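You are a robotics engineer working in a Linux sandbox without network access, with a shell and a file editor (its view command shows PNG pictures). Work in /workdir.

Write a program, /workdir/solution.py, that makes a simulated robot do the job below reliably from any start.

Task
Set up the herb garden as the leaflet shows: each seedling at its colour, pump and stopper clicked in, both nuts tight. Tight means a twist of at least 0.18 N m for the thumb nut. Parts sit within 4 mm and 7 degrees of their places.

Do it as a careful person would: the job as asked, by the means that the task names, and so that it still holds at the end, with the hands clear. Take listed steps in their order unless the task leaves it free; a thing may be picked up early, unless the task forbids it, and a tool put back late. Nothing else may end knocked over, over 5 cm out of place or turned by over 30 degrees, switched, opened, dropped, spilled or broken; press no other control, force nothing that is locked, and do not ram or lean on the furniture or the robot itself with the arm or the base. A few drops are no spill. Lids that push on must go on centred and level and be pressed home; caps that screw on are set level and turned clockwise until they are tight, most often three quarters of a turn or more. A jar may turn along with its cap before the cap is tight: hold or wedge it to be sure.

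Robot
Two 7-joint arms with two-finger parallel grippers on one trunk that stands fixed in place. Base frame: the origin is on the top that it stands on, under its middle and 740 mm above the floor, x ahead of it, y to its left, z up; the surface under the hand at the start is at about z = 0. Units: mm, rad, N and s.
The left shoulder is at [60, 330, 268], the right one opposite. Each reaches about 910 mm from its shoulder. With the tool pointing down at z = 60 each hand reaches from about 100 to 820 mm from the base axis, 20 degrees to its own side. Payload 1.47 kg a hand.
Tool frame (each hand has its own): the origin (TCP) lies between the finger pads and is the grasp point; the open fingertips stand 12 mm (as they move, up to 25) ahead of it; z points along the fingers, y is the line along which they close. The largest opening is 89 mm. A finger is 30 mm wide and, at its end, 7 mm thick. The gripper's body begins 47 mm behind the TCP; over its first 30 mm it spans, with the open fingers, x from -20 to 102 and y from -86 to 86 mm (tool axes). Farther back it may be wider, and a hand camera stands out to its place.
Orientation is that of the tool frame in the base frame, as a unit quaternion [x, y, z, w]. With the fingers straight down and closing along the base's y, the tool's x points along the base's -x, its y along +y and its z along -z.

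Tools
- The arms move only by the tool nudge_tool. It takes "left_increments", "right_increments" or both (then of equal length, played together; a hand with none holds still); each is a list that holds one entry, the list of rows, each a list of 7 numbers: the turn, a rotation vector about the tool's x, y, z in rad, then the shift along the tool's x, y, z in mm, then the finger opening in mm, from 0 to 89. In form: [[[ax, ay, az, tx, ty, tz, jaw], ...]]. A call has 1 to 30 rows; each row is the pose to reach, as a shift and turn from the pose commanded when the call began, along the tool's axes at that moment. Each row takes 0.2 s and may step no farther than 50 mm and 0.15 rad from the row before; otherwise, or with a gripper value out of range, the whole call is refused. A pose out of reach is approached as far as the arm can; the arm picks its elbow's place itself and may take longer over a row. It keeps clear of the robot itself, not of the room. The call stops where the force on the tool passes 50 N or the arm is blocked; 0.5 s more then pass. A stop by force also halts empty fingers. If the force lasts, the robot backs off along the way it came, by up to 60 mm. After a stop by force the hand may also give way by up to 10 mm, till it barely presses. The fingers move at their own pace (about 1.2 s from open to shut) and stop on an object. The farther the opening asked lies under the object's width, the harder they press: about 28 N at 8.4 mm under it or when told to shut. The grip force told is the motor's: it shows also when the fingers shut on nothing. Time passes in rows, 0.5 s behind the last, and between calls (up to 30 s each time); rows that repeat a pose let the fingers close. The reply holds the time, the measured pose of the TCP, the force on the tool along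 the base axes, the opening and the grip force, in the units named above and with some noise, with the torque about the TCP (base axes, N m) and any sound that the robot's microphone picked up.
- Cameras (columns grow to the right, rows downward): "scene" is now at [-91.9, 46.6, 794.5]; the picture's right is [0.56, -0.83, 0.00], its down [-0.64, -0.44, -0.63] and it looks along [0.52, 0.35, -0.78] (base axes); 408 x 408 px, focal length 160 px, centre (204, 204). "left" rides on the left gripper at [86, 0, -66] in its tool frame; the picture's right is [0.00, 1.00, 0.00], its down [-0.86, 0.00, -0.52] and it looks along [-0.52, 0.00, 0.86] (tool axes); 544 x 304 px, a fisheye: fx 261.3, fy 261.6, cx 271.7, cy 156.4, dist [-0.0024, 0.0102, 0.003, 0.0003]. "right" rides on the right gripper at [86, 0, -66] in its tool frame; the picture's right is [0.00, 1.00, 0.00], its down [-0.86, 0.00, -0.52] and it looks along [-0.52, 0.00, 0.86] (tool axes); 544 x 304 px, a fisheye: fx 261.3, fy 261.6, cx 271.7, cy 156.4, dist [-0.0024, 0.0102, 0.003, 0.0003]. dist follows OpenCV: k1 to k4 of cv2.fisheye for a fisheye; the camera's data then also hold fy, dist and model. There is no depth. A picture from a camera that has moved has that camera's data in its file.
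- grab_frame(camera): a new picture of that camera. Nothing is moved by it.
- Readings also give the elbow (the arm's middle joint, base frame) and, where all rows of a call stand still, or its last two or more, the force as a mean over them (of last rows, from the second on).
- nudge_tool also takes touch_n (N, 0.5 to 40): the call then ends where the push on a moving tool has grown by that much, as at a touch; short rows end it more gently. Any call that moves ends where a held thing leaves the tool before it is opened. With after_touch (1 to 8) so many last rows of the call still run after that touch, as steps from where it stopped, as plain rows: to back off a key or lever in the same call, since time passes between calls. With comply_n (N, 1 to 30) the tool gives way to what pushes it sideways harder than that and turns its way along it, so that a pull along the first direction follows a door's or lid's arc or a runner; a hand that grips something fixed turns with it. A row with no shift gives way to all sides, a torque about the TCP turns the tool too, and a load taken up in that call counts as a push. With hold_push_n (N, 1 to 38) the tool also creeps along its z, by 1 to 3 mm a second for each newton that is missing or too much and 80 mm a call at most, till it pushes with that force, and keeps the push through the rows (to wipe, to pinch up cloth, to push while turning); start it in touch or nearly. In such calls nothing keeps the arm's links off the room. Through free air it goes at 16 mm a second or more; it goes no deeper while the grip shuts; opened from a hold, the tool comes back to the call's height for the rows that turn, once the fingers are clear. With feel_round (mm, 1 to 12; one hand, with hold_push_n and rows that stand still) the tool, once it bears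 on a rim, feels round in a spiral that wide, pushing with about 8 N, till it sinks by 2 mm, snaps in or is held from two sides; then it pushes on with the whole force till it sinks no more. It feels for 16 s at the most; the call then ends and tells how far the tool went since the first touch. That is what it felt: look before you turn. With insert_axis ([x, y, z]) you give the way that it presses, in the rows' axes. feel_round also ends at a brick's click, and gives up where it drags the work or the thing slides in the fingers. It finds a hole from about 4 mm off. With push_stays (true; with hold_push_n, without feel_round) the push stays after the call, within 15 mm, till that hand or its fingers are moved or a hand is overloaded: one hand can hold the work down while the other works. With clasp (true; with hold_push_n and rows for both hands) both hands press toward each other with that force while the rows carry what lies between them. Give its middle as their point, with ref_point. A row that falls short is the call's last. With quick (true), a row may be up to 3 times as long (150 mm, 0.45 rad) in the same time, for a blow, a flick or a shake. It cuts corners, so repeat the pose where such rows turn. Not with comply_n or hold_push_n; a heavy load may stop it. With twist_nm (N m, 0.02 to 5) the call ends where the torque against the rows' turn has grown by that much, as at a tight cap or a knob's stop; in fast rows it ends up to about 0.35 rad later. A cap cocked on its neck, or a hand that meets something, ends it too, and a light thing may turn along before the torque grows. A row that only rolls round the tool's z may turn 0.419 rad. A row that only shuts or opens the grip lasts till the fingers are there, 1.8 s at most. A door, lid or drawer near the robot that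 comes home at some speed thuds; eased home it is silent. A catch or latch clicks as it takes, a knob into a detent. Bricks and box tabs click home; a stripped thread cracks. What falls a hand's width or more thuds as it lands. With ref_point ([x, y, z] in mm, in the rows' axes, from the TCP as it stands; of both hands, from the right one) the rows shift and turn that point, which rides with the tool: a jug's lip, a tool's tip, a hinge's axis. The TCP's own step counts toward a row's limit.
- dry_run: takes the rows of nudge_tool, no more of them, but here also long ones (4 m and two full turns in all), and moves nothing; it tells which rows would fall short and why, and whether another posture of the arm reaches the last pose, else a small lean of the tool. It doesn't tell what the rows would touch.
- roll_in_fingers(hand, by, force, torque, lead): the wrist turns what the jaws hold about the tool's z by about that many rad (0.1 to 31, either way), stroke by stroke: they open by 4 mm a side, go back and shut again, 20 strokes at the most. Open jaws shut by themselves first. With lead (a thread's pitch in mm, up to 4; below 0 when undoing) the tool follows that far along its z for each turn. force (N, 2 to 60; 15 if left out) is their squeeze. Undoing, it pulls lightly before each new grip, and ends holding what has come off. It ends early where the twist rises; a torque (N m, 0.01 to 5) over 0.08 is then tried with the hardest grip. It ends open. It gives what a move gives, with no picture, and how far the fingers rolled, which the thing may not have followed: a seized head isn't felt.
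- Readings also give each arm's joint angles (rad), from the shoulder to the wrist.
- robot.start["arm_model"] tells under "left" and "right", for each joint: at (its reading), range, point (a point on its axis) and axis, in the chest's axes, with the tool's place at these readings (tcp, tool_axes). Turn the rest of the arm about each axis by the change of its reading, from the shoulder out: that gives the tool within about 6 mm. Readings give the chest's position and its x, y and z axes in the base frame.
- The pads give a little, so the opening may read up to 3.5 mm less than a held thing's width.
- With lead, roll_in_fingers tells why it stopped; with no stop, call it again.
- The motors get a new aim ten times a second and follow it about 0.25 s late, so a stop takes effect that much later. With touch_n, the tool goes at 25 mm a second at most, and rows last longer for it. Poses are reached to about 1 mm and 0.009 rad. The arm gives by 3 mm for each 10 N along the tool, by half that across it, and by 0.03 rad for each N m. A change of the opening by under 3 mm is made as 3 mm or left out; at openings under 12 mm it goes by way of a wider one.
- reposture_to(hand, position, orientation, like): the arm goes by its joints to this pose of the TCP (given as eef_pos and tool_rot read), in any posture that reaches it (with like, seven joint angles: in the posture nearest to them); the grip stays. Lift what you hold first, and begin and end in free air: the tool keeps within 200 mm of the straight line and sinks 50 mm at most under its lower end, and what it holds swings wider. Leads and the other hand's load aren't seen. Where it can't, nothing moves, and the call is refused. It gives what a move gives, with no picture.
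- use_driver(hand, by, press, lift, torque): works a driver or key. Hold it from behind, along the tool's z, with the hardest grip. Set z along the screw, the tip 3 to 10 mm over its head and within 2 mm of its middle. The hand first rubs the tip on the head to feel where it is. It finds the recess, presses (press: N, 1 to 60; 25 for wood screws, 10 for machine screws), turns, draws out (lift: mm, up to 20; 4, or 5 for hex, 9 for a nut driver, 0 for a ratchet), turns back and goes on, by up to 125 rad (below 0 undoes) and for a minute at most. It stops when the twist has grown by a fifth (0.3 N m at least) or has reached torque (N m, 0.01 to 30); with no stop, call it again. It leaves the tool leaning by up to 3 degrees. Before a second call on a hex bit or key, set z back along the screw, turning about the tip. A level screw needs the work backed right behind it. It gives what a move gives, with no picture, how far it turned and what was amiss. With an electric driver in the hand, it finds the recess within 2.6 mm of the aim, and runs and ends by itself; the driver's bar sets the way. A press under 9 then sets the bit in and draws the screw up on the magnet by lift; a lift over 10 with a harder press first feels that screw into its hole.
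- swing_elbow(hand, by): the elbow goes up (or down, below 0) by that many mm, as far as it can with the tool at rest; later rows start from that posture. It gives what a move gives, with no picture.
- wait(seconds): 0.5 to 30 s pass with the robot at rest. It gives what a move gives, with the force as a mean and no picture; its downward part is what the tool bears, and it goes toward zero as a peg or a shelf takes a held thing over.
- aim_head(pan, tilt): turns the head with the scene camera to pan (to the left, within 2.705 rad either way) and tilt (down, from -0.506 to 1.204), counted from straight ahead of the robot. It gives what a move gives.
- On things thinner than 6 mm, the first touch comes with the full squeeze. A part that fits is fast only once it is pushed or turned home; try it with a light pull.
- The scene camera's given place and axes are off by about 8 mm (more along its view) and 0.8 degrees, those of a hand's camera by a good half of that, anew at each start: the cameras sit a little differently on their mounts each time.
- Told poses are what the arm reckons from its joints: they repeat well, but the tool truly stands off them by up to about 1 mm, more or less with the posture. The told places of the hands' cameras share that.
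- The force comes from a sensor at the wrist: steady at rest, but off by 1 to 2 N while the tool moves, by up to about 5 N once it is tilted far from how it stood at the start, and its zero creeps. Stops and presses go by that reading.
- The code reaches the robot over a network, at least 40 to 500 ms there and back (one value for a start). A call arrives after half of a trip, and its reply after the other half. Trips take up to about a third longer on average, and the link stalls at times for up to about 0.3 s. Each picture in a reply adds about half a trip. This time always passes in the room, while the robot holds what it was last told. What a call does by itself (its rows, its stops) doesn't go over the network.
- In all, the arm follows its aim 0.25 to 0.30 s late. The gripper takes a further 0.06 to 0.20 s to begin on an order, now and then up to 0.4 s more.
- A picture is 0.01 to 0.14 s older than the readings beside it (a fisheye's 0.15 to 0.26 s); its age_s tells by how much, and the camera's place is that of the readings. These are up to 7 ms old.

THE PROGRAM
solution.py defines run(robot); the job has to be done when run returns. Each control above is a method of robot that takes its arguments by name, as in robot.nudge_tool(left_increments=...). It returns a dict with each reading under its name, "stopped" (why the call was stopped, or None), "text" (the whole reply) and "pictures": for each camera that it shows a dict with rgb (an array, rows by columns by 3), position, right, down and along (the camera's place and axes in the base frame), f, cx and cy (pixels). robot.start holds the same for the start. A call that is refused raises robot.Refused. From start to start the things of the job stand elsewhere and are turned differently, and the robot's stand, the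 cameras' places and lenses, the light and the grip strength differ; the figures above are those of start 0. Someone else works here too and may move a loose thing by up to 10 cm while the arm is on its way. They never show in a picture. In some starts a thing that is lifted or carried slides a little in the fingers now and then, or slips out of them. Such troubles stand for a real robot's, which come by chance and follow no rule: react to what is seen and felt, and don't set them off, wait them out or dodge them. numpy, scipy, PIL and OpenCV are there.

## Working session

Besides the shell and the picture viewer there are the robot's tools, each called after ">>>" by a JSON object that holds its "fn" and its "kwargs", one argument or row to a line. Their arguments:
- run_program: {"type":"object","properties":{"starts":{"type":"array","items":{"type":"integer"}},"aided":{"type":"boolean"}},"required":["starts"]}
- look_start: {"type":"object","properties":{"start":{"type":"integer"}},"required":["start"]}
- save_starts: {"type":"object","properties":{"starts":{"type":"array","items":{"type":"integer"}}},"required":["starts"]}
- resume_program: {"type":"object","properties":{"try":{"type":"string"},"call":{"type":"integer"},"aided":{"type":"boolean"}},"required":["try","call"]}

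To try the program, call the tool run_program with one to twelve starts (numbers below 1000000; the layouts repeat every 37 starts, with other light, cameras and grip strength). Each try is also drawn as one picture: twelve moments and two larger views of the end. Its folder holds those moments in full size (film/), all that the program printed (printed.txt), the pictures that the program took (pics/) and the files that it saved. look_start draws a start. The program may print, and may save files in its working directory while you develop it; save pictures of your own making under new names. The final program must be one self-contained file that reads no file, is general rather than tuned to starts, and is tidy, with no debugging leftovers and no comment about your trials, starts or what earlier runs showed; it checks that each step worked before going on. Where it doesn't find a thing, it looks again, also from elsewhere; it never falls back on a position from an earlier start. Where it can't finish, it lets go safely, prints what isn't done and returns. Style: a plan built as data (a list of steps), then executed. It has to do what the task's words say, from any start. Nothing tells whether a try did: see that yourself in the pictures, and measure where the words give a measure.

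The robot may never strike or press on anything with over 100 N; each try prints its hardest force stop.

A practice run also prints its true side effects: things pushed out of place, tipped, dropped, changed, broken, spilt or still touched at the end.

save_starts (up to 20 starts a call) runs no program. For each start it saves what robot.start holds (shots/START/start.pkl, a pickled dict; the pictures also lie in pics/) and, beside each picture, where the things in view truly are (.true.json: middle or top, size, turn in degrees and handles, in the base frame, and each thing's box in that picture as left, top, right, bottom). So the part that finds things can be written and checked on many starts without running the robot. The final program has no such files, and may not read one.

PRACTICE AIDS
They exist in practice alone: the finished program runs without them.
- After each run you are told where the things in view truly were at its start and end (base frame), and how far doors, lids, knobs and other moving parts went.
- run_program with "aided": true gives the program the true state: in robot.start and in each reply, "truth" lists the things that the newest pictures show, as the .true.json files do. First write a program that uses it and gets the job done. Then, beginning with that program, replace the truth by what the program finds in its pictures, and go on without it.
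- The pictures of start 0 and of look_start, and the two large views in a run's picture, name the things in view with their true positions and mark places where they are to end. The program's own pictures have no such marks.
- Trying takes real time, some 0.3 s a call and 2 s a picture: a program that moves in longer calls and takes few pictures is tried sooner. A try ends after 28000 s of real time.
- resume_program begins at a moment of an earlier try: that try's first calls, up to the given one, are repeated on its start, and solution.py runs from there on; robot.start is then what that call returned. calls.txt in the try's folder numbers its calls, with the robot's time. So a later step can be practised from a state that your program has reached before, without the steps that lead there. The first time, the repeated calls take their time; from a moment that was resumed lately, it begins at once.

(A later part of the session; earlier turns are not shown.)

```bash
cd /workdir; cat src/c_vision.py
```

```text
# ---------------------------------------------------------------- pictures

def hues(colours):
    """Two coordinates of colour that do not change with brightness."""
    logs = np.log(np.asarray(colours, np.float32) + 4)
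    return np.stack([logs[..., 0] - logs[..., 1], logs[..., 2] - logs[..., 1]], -1)


def features(colours):
    colours = np.asarray(colours, np.float32)
    return np.concatenate([hues(colours), 0.25 * np.log(colours[..., 1:2] + 4)], -1)


class View:
    """A picture with its camera's pose. Colours are scaled so that the table has its nominal tone."""

    def __init__(self, picture, tool=None, opening=None, mount=None, gains=1.0):
        axes = np.array([picture["right"], picture["down"], picture["along"]]).T
        self.told = pose_of(picture["position"], Rotation.from_matrix(axes).as_matrix())
        self.mount = np.zeros(6) if mount is None else mount
        self.focal = np.array([picture["f"], picture.get("fy", picture["f"])])
        self.centre = np.array([picture["cx"], picture["cy"]])
        self.dist = np.array(picture["dist"]) if picture.get("model") == "fisheye" else None
        self.rgb = picture["rgb"].astype(np.float32) * np.float32(gains)
        self.size = np.array(self.rgb.shape[1::-1])
        self.tool = tool
        self.screens = [] if tool is None else [(finger_pieces(opening), tool)]

    @property
    def pose(self):
        return displaced(self.told, self.mount)

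    def project(self, points, pose=None):
        local = carry(inverse(self.pose if pose is None else pose), points)
        if self.dist is None:
            scale = 1 / np.maximum(local[..., 2], 1e-3)
        else:
            radius = np.maximum(np.hypot(local[..., 0], local[..., 1]), 1e-9)
            angle = np.arctan2(radius, local[..., 2])
            scale = angle * np.polyval([*self.dist[::-1], 1], angle * angle) / radius
        return self.centre + self.focal * local[..., :2] * scale[..., None]

    def rays(self, pixels):
        flat = (np.asarray(pixels, float) - self.centre) / self.focal
        radius = np.maximum(norm(flat), 1e-9)
        angle = np.arctan(radius) if self.dist is None else radius
        for _ in range(0 if self.dist is None else 5):
            angle = radius / np.polyval([*self.dist[::-1], 1], angle * angle)
        local = np.concatenate([flat * (np.sin(angle) / radius)[..., None], np.cos(angle)[..., None]], -1)
        return local @ self.pose[:3, :3].T

    def onto(self, pixels, height):
        """Where the rays through pixels meet a level plane."""
        rays, eye = self.rays(pixels), origin(self.pose)
        return eye + rays * ((height - eye[2]) / np.minimum(rays[..., 2], -1e-3))[..., None]

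    def holds(self, pixels, border=3):
        inside = np.all((pixels > border) & (pixels < self.size - 1 - border), -1)
        return inside if self.dist is None else inside & (norm(pixels - self.centre) < 272 - border)

    def indices(self, pixels):
        """The rows and columns nearest to pixels."""
        return tuple(np.moveaxis(np.clip(pixels + 0.5, 0, self.size - 1).astype(int), -1, 0)[::-1])

    def sample(self, pixels, image=None):
        image = self.rgb if image is None else image
        flat = np.float32(pixels).reshape(-1, 2)
        padded = np.zeros((-(-len(flat) // 1024) * 1024 or 1024, 2), np.float32)
        padded[:len(flat)] = flat
        values = cv2.remap(image, padded.reshape(-1, 1024, 2), None, cv2.INTER_LINEAR)
        return values.reshape(len(padded), -1)[:len(flat)].reshape(np.shape(pixels)[:-1] + image.shape[2:])

    def blurred(self):
        return cv2.GaussianBlur(self.rgb, (0, 0), 1.0)

    def tones(self):
        """For each pixel the index of its tone in SHADES, or -1 where it shows nothing of the room."""
        samples = features([shade for shades in SHADES.values() for shade in shades])
        owners = np.repeat(np.arange(len(SHADES)), [len(shades) for shades in SHADES.values()])
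        likeness = features(cv2.GaussianBlur(self.rgb, (0, 0), 0.7)) @ samples.T - 0.5 * np.sum(samples ** 2, 1)
        tones = owners[likeness.argmax(-1)].astype(np.int16)
        tones[~self.holds(np.indices(self.size).T, 0)] = -1
        for pieces, place in self.screens:
            tones[self.silhouette(pieces, place)] = -1
        return tones

    def showing(self, tone):
        return np.isin(self.tones, [list(SHADES).index(look) for look in LOOKS.get(tone, [tone])])

    def silhouette(self, pieces, pose):
        mask = np.zeros(self.rgb.shape[:2], np.uint8)
        for piece in pieces:
            points = carry(pose, np.linspace(piece.starts, piece.ends, 5).reshape(-1, 3))
            points = points[carry(inverse(self.pose), points)[:, 2] > 10]
            if len(points):
                cv2.fillConvexPoly(mask, cv2.convexHull(np.int32(self.project(points) + 0.5)), 1)
        return mask > 0

    def bareness(self, pieces, pose):
        """For each pixel that a model would fill: whether it shows the bare table instead."""
        filled = self.silhouette([piece for piece in pieces if piece.drawn and piece.tone != "mirror"], pose)
        return self.showing("wood")[filled & (self.tones >= 0)]


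def first_hits(pieces, eye, rays):
    """For each line eye + t * ray: the least t at which it meets the model, and the piece met."""
    nearest, which = np.full(len(rays), np.inf), np.full(len(rays), -1)
    holes = []
    for index, piece in reversed(list(enumerate(pieces))):
        enter, leave = piece.crossing(eye, rays)
        if piece.hollow:
            holes.append((enter, leave))
            continue
        for hole_enter, hole_leave in holes:
            enter = np.where((hole_enter <= enter + 1e-6) & (enter < hole_leave), hole_leave, enter)
        met = (enter < leave - 1e-6) & (leave > 0) & (enter < nearest)
        nearest[met], which[met], holes = enter[met], index, []
    return nearest, which


@functools.cache
def contrast(inside, outside):
    """How an edge between two tones shows: colour weights, then a mark for each tone that can only be its inside.

    The weights answer to the inside tone but hardly to shadows on the outside one. A mirror or a crease has none.
    """
    if "mirror" in (inside, outside) or inside == outside:
        return np.zeros(len(SHADES) + 4)
    own = [tone in LOOKS.get(inside, [inside]) and tone not in LOOKS.get(outside, [outside]) for tone in SHADES]
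    inside, outside = np.array(TONES[inside], float), np.array(TONES[outside], float)
    hue = inside - unit(outside) * (inside @ unit(outside))
    return np.r_[unit(hue if norm(hue) > 20 else hue + 0.15 * (inside - outside)), own, 0]


@dataclass
class Edges:
    """Points on a model's visible outlines (model frame), their directions and contrasts."""
    points: np.ndarray
    runs: np.ndarray
    contrasts: np.ndarray

    def seen(self, view, poses):
        """The points' pixels and the outlines' outward normals in the picture, for one pose or a list of them."""
        turns, shifts = np.swapaxes(poses[..., :3, :3], -1, -2), poses[..., None, :3, 3]
        pixels = view.project(self.points @ turns + shifts)
        run = unit(view.project((self.points + self.runs * 0.5) @ turns + shifts) - pixels)
        return pixels, np.stack([-run[..., 1], run[..., 0]], -1)

    def steps(self, view, pixels, normals, inside, outside):
        """The steps in colour across pixels (rows of one for each point) and how strongly they speak for the edges."""
        step, weights = inside - outside, self.contrasts[:, :3]
        drop = np.where(weights.any(1), np.sum(step * weights, -1), 0.6 * norm(step) - 3)
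        beyond = view.tones[view.indices(pixels + 2.5 * normals)]
        within = self.contrasts[:, 3:][np.arange(len(weights)), beyond]
        return drop, drop * (1 - 0.9 * within) / (0.6 * np.sqrt((inside + outside).mean(-1) / 2 + 20))


def visible_edges(pieces, pose, view, others=(), spacing=2.5):
    """The outlines of a model that a view shows against another tone. others holds (pieces, pose) of things around."""
    eye = carry(inverse(pose), origin(view.pose))
    found = []
    for index, piece in enumerate(pieces):
        if piece.drawn:
            step = max(norm(piece.corners.mean(0) - eye) / view.focal[0] * spacing, np.ptp(piece.corners, axis=0).max() / 70)
            points, runs = piece.outline(eye, step)
            found.append((points, runs, np.full(len(points), index)))
    points, runs, owner = (np.concatenate(column) for column in zip(*found))
    keep = view.holds(view.project(carry(pose, points)), 5)
    points, runs, owner = points[keep], runs[keep], owner[keep]
    rays = points - eye
    outward = unit(np.cross(rays, runs)) * norm(rays)[:, None] / view.focal[0]
    names = np.array([piece.tone for piece in pieces] + ["wood"], object)
    depth, outside = first_hits(pieces, eye, rays + outward * 1.2)
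    inside = first_hits(pieces, eye, rays - outward * 0.5)[1]
    keep, behind = (depth > 0.97) & (inside >= 0) & (names[inside] == names[owner]), names[outside]
    for other, place in [*view.screens, *others]:
        if other is not pieces:
            local = inverse(place) @ pose
            for side in (-2, 2):
                reach, met = first_hits(other, carry(local, eye), (rays + outward * side) @ local[:3, :3].T)
                keep &= reach > 0.985
            nearer = reach < depth
            depth[nearer], behind[nearer] = reach[nearer], [other[index].tone for index in met[nearer]]
    keep &= np.array([tone is not None and (tone != names[k] or pieces[k].crisp) for tone, k in zip(behind, owner)], bool)
    contrasts = [contrast(own, tone) for own, tone in zip(names[owner[keep]], behind[keep])]
    return Edges(points[keep], runs[keep], np.reshape(contrasts, (-1, len(SHADES) + 4)))


def trust_in(strength):
    return 1 - 1 / (1 + np.maximum(strength, 0) ** 2)


def find_edges(view, edges, pose, span):
    """Searches across each predicted edge: the pixel found, its normal and how much to trust it."""
    pixels, normals = edges.seen(view, pose)
    steps = np.arange(-span - 1.5, span + 1.6, 0.5)
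    sideways = np.stack([normals[:, 1], -normals[:, 0]], -1)
    line = pixels + steps[:, None, None] * normals
    colours = sum(view.sample(line + sideways * k) for k in (-1, 0, 1)) / 3
    colours = ndimage.gaussian_filter1d(colours, 1.0, axis=0, mode="nearest")
    drop, strength = edges.steps(view, line[2:-2], normals, colours[:-4], colours[4:])
    before, middle, after, steps = drop[:-2], drop[1:-1], drop[2:], steps[3:-3]
    peaks = np.where((middle >= before) & (middle > after), strength[1:-1], 0)
    best = np.argmax(peaks * np.exp(-0.5 * (steps[:, None] / span) ** 2), 0), np.arange(len(pixels))
    a, b, c = before[best], middle[best], after[best]
    offset = steps[best[0]] + np.clip(0.25 * (a - c) / np.minimum(a - 2 * b + c, -1e-6), -0.25, 0.25)
    return pixels + offset[:, None] * normals, normals, trust_in(peaks[best])


def sweep(pieces, pose, views, reach, others=(), about=None):
    """The pose with the strongest edges among many that lie within reach along and about the axes of about."""
    about = pose if about is None else about
    steps = (2 * (np.arange(1500)[:, None] * np.sqrt([2, 3, 5, 7, 11, 13]) + 0.5) % 2 - 1) * reach
    outlines = [(view, visible_edges(pieces, pose, view, others, 5.0)) for view in views]
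    for _ in range(2):
        moves = np.tile(np.eye(4), (len(steps), 1, 1))
        moves[:, :3, 3], moves[:, :3, :3] = steps[:, :3], Rotation.from_rotvec(steps[:, 3:]).as_matrix()
        poses, scores = about @ moves @ inverse(about) @ pose, np.zeros(len(steps))
        for view, edges in outlines:
            if len(edges.points):
                pixels, normals = edges.seen(view, poses)
                sides = (view.sample(pixels + normals * k, view.blurred) for k in (-1.5, 1.5))
                scores += trust_in(0.6 * edges.steps(view, pixels, normals, *sides)[1]).sum(1)
        order = np.argsort(-scores)
        steps = (steps[order[:6], None] + 0.15 * steps[:100]).reshape(-1, 6)
    return poses[order[0]]


@dataclass
class Fit:
    pose: np.ndarray
    quality: float
    count: int
    spread: np.ndarray


def fit_model(pieces, pose, views, freedom, spans=(6, 4, 2.5, 2), others=(), about=None, calibrate=None):
    """Moves a model till its outlines lie on the pictures' edges, searching the spans in pixels in turn.

    freedom is how far it may be off along and about the axes of the frame about (0: not at all).
    With calibrate, likewise for the camera, the views' common mount is corrected too.
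    """
    prior = np.concatenate([freedom, np.zeros(6) if calibrate is None else calibrate])
    free = np.flatnonzero(prior)
    state = np.concatenate([np.zeros(6), views[0].mount])
    about = pose if about is None else about
    offset = inverse(about) @ pose
    for span in spans:
        pose = displaced(about, state) @ offset
        matches = []
        for view in views:
            edges = visible_edges(pieces, pose, view, others)
            if len(edges.points):
                matches.append((view, edges.points, *find_edges(view, edges, pose, span)))
        if sum(len(match[1]) for match in matches) < 8:
            return Fit(pose, 0.0, 0, np.array(freedom, float))
        trust = np.concatenate([match[4] for match in matches])

        def misses(values):
            moved = displaced(about, values) @ offset
            return np.concatenate([
                np.sum((view.project(carry(moved, points), None if calibrate is None else displaced(view.told, values[6:]))
                        - found) * normals, 1) for view, points, found, normals, _ in matches])

        miss = misses(state)
        slopes = np.stack([(misses(state + np.eye(12)[k] * prior[k] * 0.01) - miss) * 100 for k in free], 1)
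        step = np.zeros(len(free))
        for width in np.geomspace(span, max(span / 4, 0.6), 6):
            weight = trust / (1 + ((miss + slopes @ step) / width) ** 2) ** 2
            information = slopes.T @ (slopes * weight[:, None]) + np.eye(len(free))
            step = -np.linalg.solve(information, slopes.T @ (weight * miss) + state[free] / prior[free])
        state[free] += step * prior[free]
        miss = miss + slopes @ step
        if calibrate is not None:
            views[0].mount[:] = state[6:]
    spread = np.zeros(12)
    spread[free] = np.sqrt(np.diag(np.linalg.inv(information))) * prior[free]
    return Fit(displaced(about, state) @ offset, float(np.mean(trust * np.exp(-0.5 * miss ** 2))), len(miss), spread[:6])
```

```bash
cd /workdir; cat src/d_finding.py src/e_arms.py
```

```text
# ---------------------------------------------------------------- finding things

BY_THE_WALL = {"leaflet": 225, "carton": 100}
SMALL = 50


def white_balance(picture, before=None):
    """Gains that give the wooden table its nominal tone.

    The table is the warmest large area of a picture, or the area that the gains before would suit.
    """
    colours = cv2.blur(picture["rgb"].astype(np.float32), (3, 3)).reshape(-1, 3)
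    colours = colours[colours[:, 1] > 25]
    warmth = np.log((colours[:, 0] + 1) / (colours[:, 2] + 1))
    mode = np.percentile(warmth, 92) if before is None else np.log(before[2] / before[0] * WOOD[0] / WOOD[2])
    for _ in range(4):
        wood = np.abs(warmth - mode) < 0.15
        if wood.sum() < 3000:
            return np.ones(3) if before is None else before
        mode = np.median(warmth[wood])
    return WOOD / np.median(colours[wood], 0)


def find_mount(picture, tool, gains):
    """A fit whose pose is the shift of a hand's camera from its told place, going by the open fingers in a picture."""
    view = View(picture, gains=gains)
    rough = sweep(OPEN_FINGERS, tool, [view], np.array([10, 10, 20, 0, 0, 0]), about=view.told)
    fit = fit_model(OPEN_FINGERS, rough, [view], np.array([4, 4, 6, 0, 0, 0]), (5, 3, 2, 2), about=view.told)
    fit.pose = inverse(view.told) @ tool @ inverse(fit.pose) @ view.told
    return fit


def level_grid(frame, xs, ys, cell):
    xs, ys = np.meshgrid(np.arange(*xs, cell), np.arange(*ys, cell), indexing="ij")
    return carry(frame, np.stack([xs, ys, np.zeros(xs.shape)], -1))


def find_wall(views):
    """The frame of the table's far edge, where the wall stands: x points into the wall."""
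    grid = level_grid(np.eye(4), (-900, 1400), (-1400, 1400), 10.0)
    wooden = np.zeros(grid.shape[:2], bool)
    for view in views:
        pixels = view.project(grid)
        colours = view.sample(pixels, cv2.blur(view.rgb, (3, 3)))
        alike = (norm(hues(colours) - hues(WOOD)) < 0.11) & (colours[..., 1] > 40)
        wooden |= ndimage.binary_opening(alike & view.holds(pixels), iterations=2)
    patches, _ = ndimage.label(ndimage.binary_dilation(wooden, iterations=12))
    points = grid[wooden & (patches == np.argmax(np.bincount(patches[wooden])))][::3]
    yaws = np.arange(-70, 70, 0.5) * DEG
    near, far = np.percentile(points[:, :2] @ [np.cos(yaws), np.sin(yaws)], [0.3, 99.7], axis=0)
    best = np.argmin(far - near)
    return spin(z=yaws[best]) @ shift(x=far[best])


class Chart:
    """What several views together say about a level grid of places."""

    def __init__(self, views, frame, xs, ys, cell):
        self.views, self.frame, self.cell = views, frame, cell
        self.grid = level_grid(frame, xs, ys, cell)
        self.claimed = [np.zeros(view.tones.shape, bool) for view in views]
        self.layers, self.findings = {}, {}

    def claim(self, pieces, pose, tones):
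        """Takes the pixels that a known thing explains out of the evidence."""
        for view, claimed in zip(self.views, self.claimed):
            covered = cv2.dilate(np.uint8(view.silhouette(pieces, pose)), np.ones((7, 7))) > 0
            for tone in tones:
                claimed |= covered & view.showing(tone)
        self.findings.clear()

    def layer(self, height):
        """For each view: the pixel numbers of the places at a height, the weights of their votes and how slanting the sight is."""
        if height not in self.layers:
            points, self.layers[height] = self.grid + height * UP, []
            for view in self.views:
                pixels, rays = view.project(points), points - origin(view.pose)
                where = np.int32(np.ravel_multi_index(view.indices(pixels), view.tones.shape))
                weight = np.minimum(450 / norm(rays), 2) ** 3 * view.holds(pixels, 1) * (view.tones.take(where) >= 0)
                self.layers[height].append((where, np.float16(weight), np.float16(1 - unit(rays)[..., 2] ** 2)))
        return self.layers[height]

    def evidence(self, tone, height, band=False):
        """From 1 where the views agree on a tone at a height to -1 where they see the table. A band shows only from the side."""
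        if (tone, height, band) not in self.findings:
            votes, total = 0, 0.05
            for view, claimed, (pixels, weight, slant) in zip(self.views, self.claimed, self.layer(height)):
                alike = cv2.dilate(np.uint8(view.showing(tone) & ~claimed), cv2.getStructuringElement(cv2.MORPH_ELLIPSE, (5, 5)))
                vote = np.where(alike, np.float32(1), -np.float32(view.showing("wood"))).take(pixels)
                weight = np.float32(weight) * (np.minimum(3 * slant, 1) if band else 1)
                votes, total = votes + weight * vote, total + weight * (0.25 + 0.75 * np.abs(vote))
            self.findings[tone, height, band] = votes / total
        return self.findings[tone, height, band]

    def bare_spots(self):
        """Places on a coarse grid, as rows of x, y and the radius of bare table round them."""
        votes = sum(weight * (view.showing("wood").take(pixels) - 0.6) for view, (pixels, weight, _) in zip(self.views, self.layer(0)))
        radius = ndimage.distance_transform_edt(np.pad(ndimage.binary_closing(votes > 0.02), 1))[1:-1, 1:-1] * self.cell
        return np.dstack([self.grid[..., :2], radius])[::8, ::8].reshape(-1, 3)

    def stencil(self, corners, size, margin=0.0):
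        stencil = np.zeros((size, size), np.uint8)
        outline = cv2.convexHull(np.int32((corners[:, 1::-1] / self.cell + size // 2) * 16))
        cv2.fillConvexPoly(stencil, outline, 255, shift=4)
        if margin:
            cv2.polylines(stencil, [outline], True, 255, round(2 * margin / self.cell), shift=4)
        return stencil.astype(np.float32)

    def scores(self, pieces):
        """How well the pieces would explain the views with their origin at each place."""
        def mean(evidence, stencil):
            return cv2.filter2D(evidence, -1, stencil / stencil.sum(), borderType=cv2.BORDER_CONSTANT)

        corners = np.vstack([piece.corners for piece in pieces])
        size = 2 * int((norm(corners[:, :2]).max() + 30) / self.cell) + 1
        marks = []
        for piece in pieces:
            low, high = piece.corners[:, 2].min(), piece.corners[:, 2].max()
            if piece.tone not in (None, "shade", "soil", "mirror") and high - low < 55:
                stencil, band = self.stencil(piece.corners, size), piece.band and piece.normals[-1, 2] > 0.9
                marks.append((min(np.count_nonzero(stencil) * self.cell ** 2, 1200) ** 0.5,
                              self.evidence(piece.tone, 6 * round(max((low + high) / 2, high - 12) / 6), band), stencil))
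        inside = sum(weight * np.log(np.maximum(mean(evidence, stencil), 0) + 0.01) for weight, evidence, stencil in marks)
        rim = self.stencil(corners, size, 26) - self.stencil(corners, size, 12)
        return np.exp(inside / sum(mark[0] for mark in marks)) * ((1 - mean(marks[0][1], rim)) / 2) ** 3

    def peaks(self, kind, yaws=None):
        """Likely poses of a kind of part, each with its score."""
        rest, yaws = raised(kind.rest, kind.support), kind.headings(min(12 / kind.reach, 0.4)) if yaws is None else yaws
        scores = np.array([self.scores([piece.placed(spin(z=yaw) @ rest) for piece in kind.model]) for yaw in yaws])
        best, turns = scores.max(0), heading(self.frame) + yaws[scores.argmax(0)]
        tops = (best == ndimage.maximum_filter(best, int(max(kind.reach, 30) / self.cell))) & (best > 0.04)
        return [(score, standing(point, yaw) @ rest) for score, point, yaw in zip(best[tops], self.grid[tops], turns[tops])]


def measure(thing, views, slack, others=(), calibrate=None, turned=False):
    """Fits a resting thing to the views, starting up to slack mm off and, if turned, at any heading."""
    kind, middle = thing.kind, thing.middle
    askew = thing.askew and len(views) > 1
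    rise, tilt = (slack, 0.25) if askew else kind.play if thing.base is None else (0, 0)
    yaws = kind.headings(np.pi / 6 if kind.reach < SMALL else np.pi)
    twist = min(slack / kind.reach, 0.3) if kind.facets else 0
    freedom, about = np.array([slack, slack, rise, tilt, tilt, twist]), standing(middle)
    pixels = max(views[0].focal[0] * slack / min(norm(middle - origin(view.pose)) for view in views), 3)
    fits = []
    for yaw in yaws if turned else [0]:
        start = standing(middle, yaw) @ shift(*-middle) @ thing.pose
        starts = [(start, [*np.geomspace(pixels, 2, 2 + int(2 * np.log(pixels))), 2])]
        if calibrate is None and len(views) < 4:
            starts.append((sweep(kind.model, start, views, freedom * (1, 1, *[askew] * 3, 1), others, about), (3, 2, 2)))
        fits += [fit_model(kind.model, pose, views, freedom, spans, others, standing(carry(pose, (0, 0, kind.height / 2))), calibrate)
                 for pose, spans in starts]
    for fit in fits:
        bare = np.concatenate([view.bareness(kind.model, fit.pose) for view in views])
        fit.quality *= np.clip((0.85 - bare.sum() / max(len(bare), 1)) / 0.3, 0, 1)
    doubt = 0.15 if len(views) == 1 else 0
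    return max(fits, key=lambda fit: fit.quality * fit.count ** 0.3 * (1 - doubt * (fit.pose[:3, 2] @ thing.pose[:3, 2] < 0.8)))


def measure_held(kind, pose, pads, view, others):
    """Fits a held part twice: as it was gripped, and as it may have sagged and swung about the level frame pads since."""
    steady = fit_model(kind.model, pose, [view], np.array([1, 0.5, 0, 0, 0.01, 0]), (3, 2, 2), others, pads)
    reach = np.array([4, 1, 7, 0.08, 20 / kind.reach, 0])
    slid = []
    for share in (1, 0.7):
        pose = sweep(kind.model, slid[0].pose if slid else raised(pose, -5), [view], reach * share, others, pads)
        slid.append(fit_model(kind.model, pose, [view], reach / 3, (4, 3, 2, 2), others, pads))
    return steady, max(slid, key=lambda fit: fit.quality)


def right_way_round(nut, view):
    """A nut's pose, turned end for end if the end that a view shows has its threaded hole where it should not, or lacks it."""
    facing = unit(origin(view.pose) - nut.middle) @ nut.pose[:3, 2]
    end = nut.pose @ shift(z=NUT_TOP * (facing > 0))
    rings = np.array([cone(radius, (0, 1)).corners[:16] for radius in (1, 2.5, 7.5)])
    greens = view.sample(view.project(carry(end, rings)))[..., 1]
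    hole = np.percentile(greens[:2], 20) < 0.65 * np.percentile(greens[2], 25)
    return nut.pose @ shift(z=NUT_TOP) @ spin(y=np.pi) if abs(facing) > 0.35 and hole == (facing > 0) else nut.pose


def search(chart, things, robot, trust, spilt):
    """Gives poses to the things that have none, as far as the chart shows them, and returns their scores.

    Nothing is looked for in the robot's solids; trust weighs the places that are left.
    Only the pump may be lying on its side, unless things have been spilt.
    """
    taken, scores = list(robot), {}

    def claim(thing):
        kind = thing.kind
        chart.claim(kind.hull + kind.model, thing.pose, {piece.tone for piece in kind.model if piece.tone})
        lowered = raised(thing.pose, -carry(thing.pose, kind.corners)[:, 2].min())
        taken.extend(piece.placed(lowered) for piece in kind.hull)

    def possible(guess):
        if guess.name in BY_THE_WALL:
            return abs(carry(inverse(chart.frame), origin(guess.pose))[0] + BY_THE_WALL[guess.name]) < 70
        return all(solid.distance(guess.middle * (1, 1, 0) + UP) > 8 for solid in taken)

    @functools.cache
    def fitted(guess):
        return measure(guess, chart.views, 25 if guess.name in BY_THE_WALL else 12 if guess.kind.reach > SMALL else 6)

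    chart.claim(robot, np.eye(4), ["white"])
    for thing in things:
        if thing.pose is not None:
            claim(thing)
    for name, kinds in ATTITUDES.items():
        missing = [thing for thing in things if thing.name == name and thing.pose is None]
        if not missing:
            continue
        yaws = np.arange(-12, 13, 2) * DEG if name in BY_THE_WALL else None
        guesses = {Thing(name, pose): score for kind in kinds if kind.tilt == 0 or kind.facets and (spilt or name == "pump")
                   for score, pose in chart.peaks(kind, yaws) if score > 0.06 or name in BY_THE_WALL}
        hopes = {guess: score * trust(guess.middle) for guess, score in guesses.items()}
        for thing in missing:
            rivals = list(itertools.islice(filter(possible, sorted(hopes, key=hopes.get, reverse=True)), 4))
            if rivals:
                best = max((guess for guess in rivals if hopes[guess] > 0.4 * hopes[rivals[0]]),
                           key=lambda guess: hopes[guess] * (fitted(guess).quality + 0.1))
                thing.pose, scores[thing] = fitted(best).pose, guesses[best]
                claim(thing)
    return scores
# ---------------------------------------------------------------- arms and free room

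def clearance(balls, solids, enough=40.0):
    """For each set of balls (sets x balls x 4): its least distance from the solids."""
    least = np.full(len(balls), enough)
    reach = balls[..., 3:] + enough
    lows, highs = balls[..., :3] - reach, balls[..., :3] + reach
    low, high = lows.min((0, 1)), highs.max((0, 1))
    for solid in solids:
        bottom, top = solid.corners.min(0), solid.corners.max(0)
        if np.all(bottom < high) and np.all(top > low):
            sets, members = np.nonzero(np.all((lows < top) & (highs > bottom), -1))
            near = balls[sets, members]
            np.minimum.at(least, sets, solid.distance(near[:, :3]) - near[:, 3])
    return least


def balls_at(poses, balls):
    points = balls[:, :3] @ poses[:, :3, :3].transpose(0, 2, 1) + poses[:, None, :3, 3]
    return np.concatenate([points, np.broadcast_to(balls[:, 3:], points.shape[:2] + (1,))], -1)


def ball_solids(balls):
    return [cone(radius, (z - radius, z + radius), at=(x, y)) for x, y, z, radius in balls]


class Arm:
    """The kinematics of one arm, from the robot's own description of it."""

    def __init__(self, start, side):
        model = start["arm_model"][side]
        chest = pose_of(start["chest position"], Rotation.from_matrix(np.transpose(start["chest axes"])).as_matrix())
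        self.axes, self.points = unit(np.array(model["axis"]) @ chest[:3, :3].T), carry(chest, model["point"])
        self.low, self.high = np.transpose(model["range"])
        upright = self.frames(-np.array([model["at"]]))[0]
        self.axes = np.einsum("jab,jb->ja", upright[:, :3, :3], self.axes)
        self.points = np.einsum("jab,jb->ja", upright[:, :3, :3], self.points) + upright[:, :3, 3]
        self.tool = upright[6] @ chest @ pose_of(model["tcp"], Rotation.from_matrix(np.transpose(model["tool_axes"])).as_matrix())
        self.base, self.sense = self.points[0] * (1, 1, 0), np.sign(self.axes[0, 2])
        self.keep_out = [cone(80, (0, 170), at=self.base[:2]), cone(63, (170, 345), at=self.base[:2])]

    def frames(self, joints):
        """How each link has moved, for a list of postures."""
        frames, moved = [], np.eye(4)
        for axis, point, angles in zip(self.axes, self.points, joints.T):
            link = np.tile(np.eye(4), (len(joints), 1, 1))
            link[:, :3, :3] = Rotation.from_rotvec(angles[:, None] * axis).as_matrix()
            link[:, :3, 3] = point - link[:, :3, :3] @ point
            moved = moved @ link
            frames.append(moved)
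        return np.stack(frames, 1)

    def poses(self, joints):
        return self.frames(joints)[:, 6] @ self.tool

    def pivots(self, frames):
        return np.einsum("njab,jb->nja", frames[..., :3, :3], self.points) + frames[..., :3, 3]

    def balls(self, joints):
        """The shape of the upper arm and forearm in each posture."""
        pivots = self.pivots(self.frames(joints))
        shares = np.array([0.0, 0.25, 0.5, 0.75, 1.0])[:, None]
        centres = [pivots[:, None, a] * (1 - shares) + pivots[:, None, b] * shares for a, b in ((1, 3), (3, 5))]
        radii = np.broadcast_to(np.array([85.0, 85, 70, 70, 75, 75, 65, 58, 58, 65])[:, None], (len(joints), 10, 1))
        return np.concatenate([np.concatenate(centres, 1), radii], -1)

    def links(self, joints):
        """The same shape in one posture, as solids."""
        return ball_solids(self.balls(joints[None])[0])

    def bearing(self, points):
        return np.arctan2(points[..., 1] - self.base[1], points[..., 0] - self.base[0])

    def postures(self, poses, near=None, margin=0.12):
        """Joint angles for tool poses and whether they are within reach.

        The upper arm is left untwisted, or twisted as in the posture near.
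        """
        poses, free = np.asarray(poses), [0, 1, 3, 4, 5, 6]
        joints = np.zeros((len(poses), 7)) + ([0, 0, 0, 2.0, 0, 1.2, 0] if near is None else near)
        if near is None:
            bearing = self.bearing(poses[:, :3, 3] - 240 * poses[:, :3, 2])
            joints[:, 0] = self.sense * bearing
            joints[:, 6] = self.sense * (bearing - np.arctan2(poses[:, 1, 1], poses[:, 0, 1]) - np.pi / 2)
        missed = np.arange(len(poses))
        for _ in range(25):
            frames = self.frames(joints[missed])
            now, wanted = frames[:, 6] @ self.tool, poses[missed]
            turn = Rotation.from_matrix(wanted[:, :3, :3] @ now[:, :3, :3].transpose(0, 2, 1)).as_rotvec()
            miss = np.hstack([(wanted - now)[:, :3, 3] / 300, turn])
            axes = np.einsum("njab,jb->nja", frames[..., :3, :3], self.axes)
            slopes = np.concatenate([np.cross(axes, now[:, None, :3, 3] - self.pivots(frames)) / 300, axes], 2)[:, free]
            step = np.linalg.solve(slopes @ slopes.transpose(0, 2, 1) + 1e-4 * np.eye(6), slopes @ miss[..., None])[..., 0]
            joints[np.ix_(missed, free)] += step / np.maximum(1, 2 * np.abs(step).max(1))[:, None]
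            missed = missed[norm(miss) > 1e-3]
            if not len(missed):
                break
        if near is None:
            joints[:, 6] = wrap(joints[:, 6])
        reached = np.all((joints > self.low + margin) & (joints < self.high - margin), 1)
        reached[missed] = False
        return joints, reached

    def column(self, swivel=None):
        """The arm's foot and shoulder as solids; with its first joint's angle, the shoulder's bulge too."""
        solids = [cone(70, (0, 22), at=self.base[:2]), cone(58, (0, 170), at=self.base[:2]),
                  cone(74, (170, 345), at=self.base[:2])]
        if swivel is None:
            return solids
        return solids + [cone(82, (230, 440), at=carry(standing(self.base, self.sense * swivel), (-15, self.sense * 65, 0))[:2])]


HEAD_POLE = [cone(52, (0, 62)), block((-34, 40), around(56), (0, 900), pose=spin(y=-0.26))]
TABLE_TOP = block(around(6000), around(6000), (-100, -3))
```

```bash
cd /workdir; cat src/f_rig.py
```

```text
# ---------------------------------------------------------------- the robot

CALL_LIMIT = 3000
ROW_STEP, ROW_TURN, SWING = 48.0, 0.14, 1.0
CLUTTER, PRESS_LIMIT = 70.0, 45.0
CRUISE_HEIGHTS = (0, 110, 160, 210, 260, 310, 360, 410, 460, 510, 560)


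class Trouble(Exception):
    """Something did not go as planned; the step may be tried again."""


class NoWay(Trouble):
    """A hand cannot get to where it was sent."""


class GiveUp(Exception):
    """Going on would be of no use."""


class Link:
    """The robot's controls and its latest readings."""

    def __init__(self, robot):
        self.robot, self.readings, self.calls, self.clicked = robot, dict(robot.start), 0, False

    def call(self, control, **arguments):
        self.calls += 1
        if self.calls > CALL_LIMIT:
            raise GiveUp("too many attempts were needed")
        try:
            reply = getattr(self.robot, control)(**arguments)
        except self.robot.Refused as refusal:
            raise NoWay(f"{control} was refused: {refusal}") from refusal
        self.readings.update(reply)
        self.clicked |= any(sound in reply.get("heard", "") for sound in ("snap", "click"))
        return reply


class Hand:
    """One arm with its gripper and camera."""

    def __init__(self, link, side):
        self.link, self.side, self.arm = link, side, Arm(link.readings, side)
        self.opening, self.mount = 89.0, np.zeros(6)
        self.gains = white_balance(link.readings["pictures"][side])
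        self.load, self.load_pose, self.setbacks = None, None, []

    def reading(self, name):
        return np.array(self.link.readings[f"{self.side}_{name}"], float)

    @property
    def pose(self):
        return pose_of(self.reading("eef_pos"), Rotation.from_quat(self.reading("tool_rot")).as_matrix())

    @property
    def joints(self):
        return self.reading("joint angles")

    @property
    def width(self):
        return float(self.reading("gripper_width"))

    @property
    def force(self):
        return self.reading("contact_force")

    def view(self, picture):
        self.gains = white_balance(picture, self.gains)
        if self.width > 88 and not self.mount.any():
            fit = find_mount(picture, self.pose, self.gains)
            self.mount[:3] = origin(fit.pose) * (fit.quality > 0.5)
        view = View(picture, self.pose, self.width, self.mount, self.gains)
        if self.load:
            view.screens.append((self.load.kind.model, self.pose @ self.load_pose))
        return view

    def look(self):
        return self.view(self.link.call("grab_frame", camera=self.side)["pictures"][self.side])

    def nudge(self, poses, **options):
        start = self.pose
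        rows = [[*turn_between(start, pose), *carry(inverse(start), origin(pose)), self.opening] for pose in poses]
        return self.link.call("nudge_tool", **{f"{self.side}_increments": [np.round(rows, 5).tolist()]}, **options)

    def follow(self, path, step=ROW_STEP, **options):
        """Moves along a list of poses and comes to rest. Tells whether a touch stopped it first."""
        done = 0
        while done < len(path):
            poses = [self.pose]
            while done < len(path) and len(poses) < 20:
                poses += line_of(poses[-1], path[done], step, ROW_TURN)
                done += 1
            reply = self.nudge(poses[1:] + [poses[-1]] * 2 * (done == len(path)), **options)
            if reply["stopped"]:
                if "as much as was asked" in reply["stopped"]:
                    return True
                raise Trouble(reply["stopped"])
            if f"{self.side} hand out of reach" in reply["text"] and norm(origin(self.pose) - origin(poses[-1])) > 3:
                raise NoWay(f"the {self.side} hand fell short of {origin(poses[-1]).round()}")
        return False

    def move(self, pose, step=ROW_STEP, **options):
        return self.follow(line_of(self.pose, pose, step, ROW_TURN), step, **options)

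    def descend(self, pose):
        """Goes down to a pose, ready to stop at anything in the way."""
        if self.move(pose, step=5, touch_n=6) and self.pose[2, 3] > pose[2, 3] + 2:
            self.setbacks += [pose, pose @ spin(z=np.pi)]
            raise Trouble(f"the {self.side} hand met something at {origin(self.pose).round()}")

    def settle(self, pose):
        """Makes good what the arm fell short of a pose."""
        for _ in range(2):
            if norm(origin(self.pose) - origin(pose)) > 0.4 or norm(turn_between(self.pose, pose)) > 0.004:
                self.move(pose, step=5, touch_n=6)

    def lower(self, pose, start, end=-7):
        """Lowers the load till it bears, slowly between two heights above a tool pose. Returns the height that it got to."""
        if self.pose[2, 3] < pose[2, 3] + start - 2 or not self.move(raised(pose, start), step=5, touch_n=5):
            self.settle(raised(pose, min(start, self.pose[2, 3] - pose[2, 3])))
            self.move(raised(pose, end), step=1.5, touch_n=4)
        note("lowered", self, pose)
        return self.pose[2, 3] - pose[2, 3]

    def feel(self, force, radius):
        """Feels round for the opening under the load. Tells whether the load sank or is held from two sides."""
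        down = (self.pose[:3, :3].T @ -UP).tolist()
        reply = self.nudge([self.pose] * 2, hold_push_n=force, feel_round=radius, insert_axis=down)
        note("felt", self, self.pose, extra(reply))
        return bool(reply["stopped"])

    def press(self, floor):
        """Presses down harder and harder, till a click or the height floor, and takes the strain off again."""
        aim = origin(self.pose)
        for _ in range(16):
            if self.link.clicked or self.force[2] > PRESS_LIMIT or self.pose[2, 3] < floor:
                break
            step = np.r_[0.15 * self.force[:2], -np.clip((PRESS_LIMIT + 2 - self.force[2]) / 2, 1, 3.5)]
            stopped = self.nudge([shift(*step) @ self.pose] * 3)["stopped"]
            aim = origin(self.pose) if stopped else aim + step
            note("press", self, raised(self.pose, floor + 7 - self.pose[2, 3]), self.link.clicked)
        self.move(shift(*origin(self.pose) - aim) @ self.pose, step=4)
        note("eased", self)

    def screw(self, torque):
        """Turns what stands between the fingers clockwise till it resists with a torque. Returns how far, or None."""
        rolled = 0.0
        for _ in range(12):
            reply = self.link.call("roll_in_fingers", hand=self.side, by=15, force=20, torque=torque, lead=1.0)
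            note("rolled", self, self.pose, extra(reply))
            rolled += reply.get("fingers rolled", 0.0)
            if "rose to the torque" in (reply["stopped"] or ""):
                return rolled
            if rolled > 70:
                break
        return None

    def rise(self, height):
        """Goes straight up, slowly at first, as far as the arm reaches."""
        start = self.pose
        with contextlib.suppress(NoWay):
            self.follow([raised(start, part) for part in (2, 5, 9, 15, 25, 40, 60) if part < height] + [raised(start, height)], 25)

    @contextlib.contextmanager
    def dipping(self):
        """Whatever happens meanwhile, the hand comes back up to its present height."""
        height = self.pose[2, 3]
        try:
            yield
        finally:
            if self.pose[2, 3] < height - 2:
                self.rise(height - self.pose[2, 3])

    def grip(self, opening):
        self.opening = float(np.clip(opening, 0, 89))
        self.nudge([self.pose])

    def holds(self, kind):
        return self.reading("grip_force") > 5 and max(kind.width - 4, self.opening + 0.8, 3) < self.width < kind.width + 3

    def solids(self, joints):
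        """The room that this arm takes in a posture."""
        gripper = balls_at(self.arm.poses(joints[None]), rod((20, 0, -60), (0, 0, -200), 95, 3))[0]
        return self.arm.column(joints[0]) + self.arm.links(joints) + ball_solids(gripper)

    def load_balls(self):
        return balls_at(self.load_pose[None], part_balls(self.load.kind))[0] if self.load else None

    @staticmethod
    def shape(opening, load):
        return gripper_balls(round(opening)) if load is None else np.vstack([gripper_balls(round(opening)), load])

    def room(self, joints, things, body, opening, load=None):
        """For each posture, the distances that the arm keeps from the things and from the robot's body."""
        balls = balls_at(self.arm.poses(joints), self.shape(opening, load))
        links = self.arm.balls(joints)[:, 3:]
        return (np.minimum(clearance(balls, things), clearance(links, things) + 12),
                np.minimum(clearance(balls, body + self.arm.keep_out), clearance(links, body) + 12))

    def ladder(self, pose, near, things, body, opening, load, berth=3):
        """Poses straight above a pose and their postures, as far up as the hand can go and keep a berth."""
        poses = np.array([raised(pose, height) for height in np.arange(0, max(580 - pose[2, 3], 1), 23.0)])
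        joints, reached = self.arm.postures(poses, near, margin=0.03)
        room = np.minimum(*self.room(joints, things, body, opening, load))
        fine = reached & (room > min(room[0], berth) - 1)
        count = 1 + np.argmin(np.append(fine[1:], False))
        return poses[:count], joints[:count]

    def detours(self, ends, height):
        """Lists of postures by way of which the hand may get from one end to the other: farther out, or upright at some radius."""
        arm, poses = self.arm, self.arm.poses(ends)
        outward = unit((poses[:, :3, 3] - arm.base) * (1, 1, 0))
        for run in (50, 130):
            joints, reached = arm.postures([shift(*run * way) @ pose for way, pose in zip(outward, poses)], ends)
            if reached.all():
                yield list(joints)
        joints, reached = arm.postures([tool_down(arm.base + (radius, 0, height), np.pi) for radius in (400, 300, 220, 160)])
        for middle in joints[reached]:
            yield [np.r_[end[0] + end[2], middle[1:6], end[6]] for end in ends]

    def route(self, goal, things, body, wary):
        """The shortest clear way to a pose: a pose straight above the hand, postures across and a pose above the goal."""
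        arm, opening, load = self.arm, self.width, self.load_balls()
        (rise, rise_joints), (fall, fall_joints) = (self.ladder(pose, near, things, body, opening, load, 20 if wary else 3)
                                                    for pose, near in ((self.pose, self.joints), (goal, arm.postures([goal])[0][0])))
        ways = {}
        for height in CRUISE_HEIGHTS:
            up, down = (min(np.searchsorted(poses[:, 2, 3], height), len(poses) - 1) for poses in (rise, fall))
            first, last = rise_joints[up], fall_joints[down]
            for detour in [[], *self.detours(np.array([first, last]), height)]:
                stations = [first, *detour, last]
                joints = np.vstack([between(a, b, 0.06) for a, b in zip([first] + stations, stations)])
                run = np.cumsum(norm(np.diff(arm.poses(joints)[:, :3, 3], axis=0, prepend=[origin(rise[up])])))
                ways[run[-1] + (46 if self.load else 23) * (up + down) + 40 * len(detour)] = up, down, stations, joints, run
        best, widest = None, -12.0
        for _, (up, down, stations, joints, run) in sorted(ways.items()):
            from_things, from_body = self.room(joints, things, body, opening, load)
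            room = np.minimum(from_things, from_body * (0.45 if wary else 1) + 4)
            wanted = np.minimum(22, np.minimum(max(room[0], -9) + run / 4, max(room[-1], -9) + (run[-1] - run) / 4))
            lowest = balls_at(arm.poses(joints), self.shape(opening, load))[..., 2].min()
            spare = min(np.min(room - wanted), (lowest - CLUTTER) / 10)
            if spare > widest:
                best, widest = (rise[up], stations, fall[down]), spare
            if spare >= -0.5:
                break
        if best is None:
            raise NoWay(f"the {self.side} hand has no clear way to {origin(goal).round()}")
        return best

    def back_out(self, things, body):
        """Moves level to where there is more room, as from under the other arm's shoulder."""
        load = self.load_balls()
        top = self.ladder(self.pose, self.joints, things, body, self.width, load, 20)[0][-1]
        ways = np.array([[shift(*carry(spin(z=k * np.pi / 6), (run, 0, 0))) @ top for run in range(0, 91, 15)] for k in range(12)])
        joints, reached = self.arm.postures(ways.reshape(-1, 4, 4), self.joints, margin=0.03)
        room = np.where(reached, np.minimum(*self.room(joints, things, body, self.width, load)), -99).reshape(12, -1)
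        best = np.argmax(np.where(room.min(1) > min(room[0, 0], 5) - 1, room.sum(1), -np.inf))
        if room[best, -1] > room[0, 0] + 5:
            with contextlib.suppress(NoWay):
                self.follow([top, ways[best, -1]], 25)

    def go(self, goal, things, body):
        """Goes to a pose. If that fails, it backs out and tries once more, keeping farther from the robot's body."""
        try:
            self.traverse(*self.route(goal, things, body, wary=False), goal)
        except NoWay:
            self.back_out(things, body)
            self.traverse(*self.route(goal, things, body, wary=True), goal)

    def traverse(self, top, stations, above, goal):
        if top[2, 3] > self.pose[2, 3] + 1:
            self.move(top)
        for first, last in zip(stations, stations[1:]):
            weights = np.array([1, 1, 1, 1, 1, 1, 0.3])
            for posture in np.linspace(first, last, int(np.ceil(np.abs((last - first) * weights).max() / SWING)) + 1)[1:]:
                self.reposture(above if np.allclose(posture, stations[-1]) else self.arm.poses(posture[None])[0], posture)
        self.move(goal)

    def reposture(self, pose, posture):
        reply = self.link.call("reposture_to", hand=self.side, position=origin(pose).tolist(),
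                               orientation=Rotation.from_matrix(pose[:3, :3]).as_quat().tolist(), like=posture.tolist())
        if reply["stopped"]:
            raise Trouble(reply["stopped"])


def between(first, last, step):
    return np.linspace(first, last, int(np.abs(last - first).max() / step) + 2)[1:]
```

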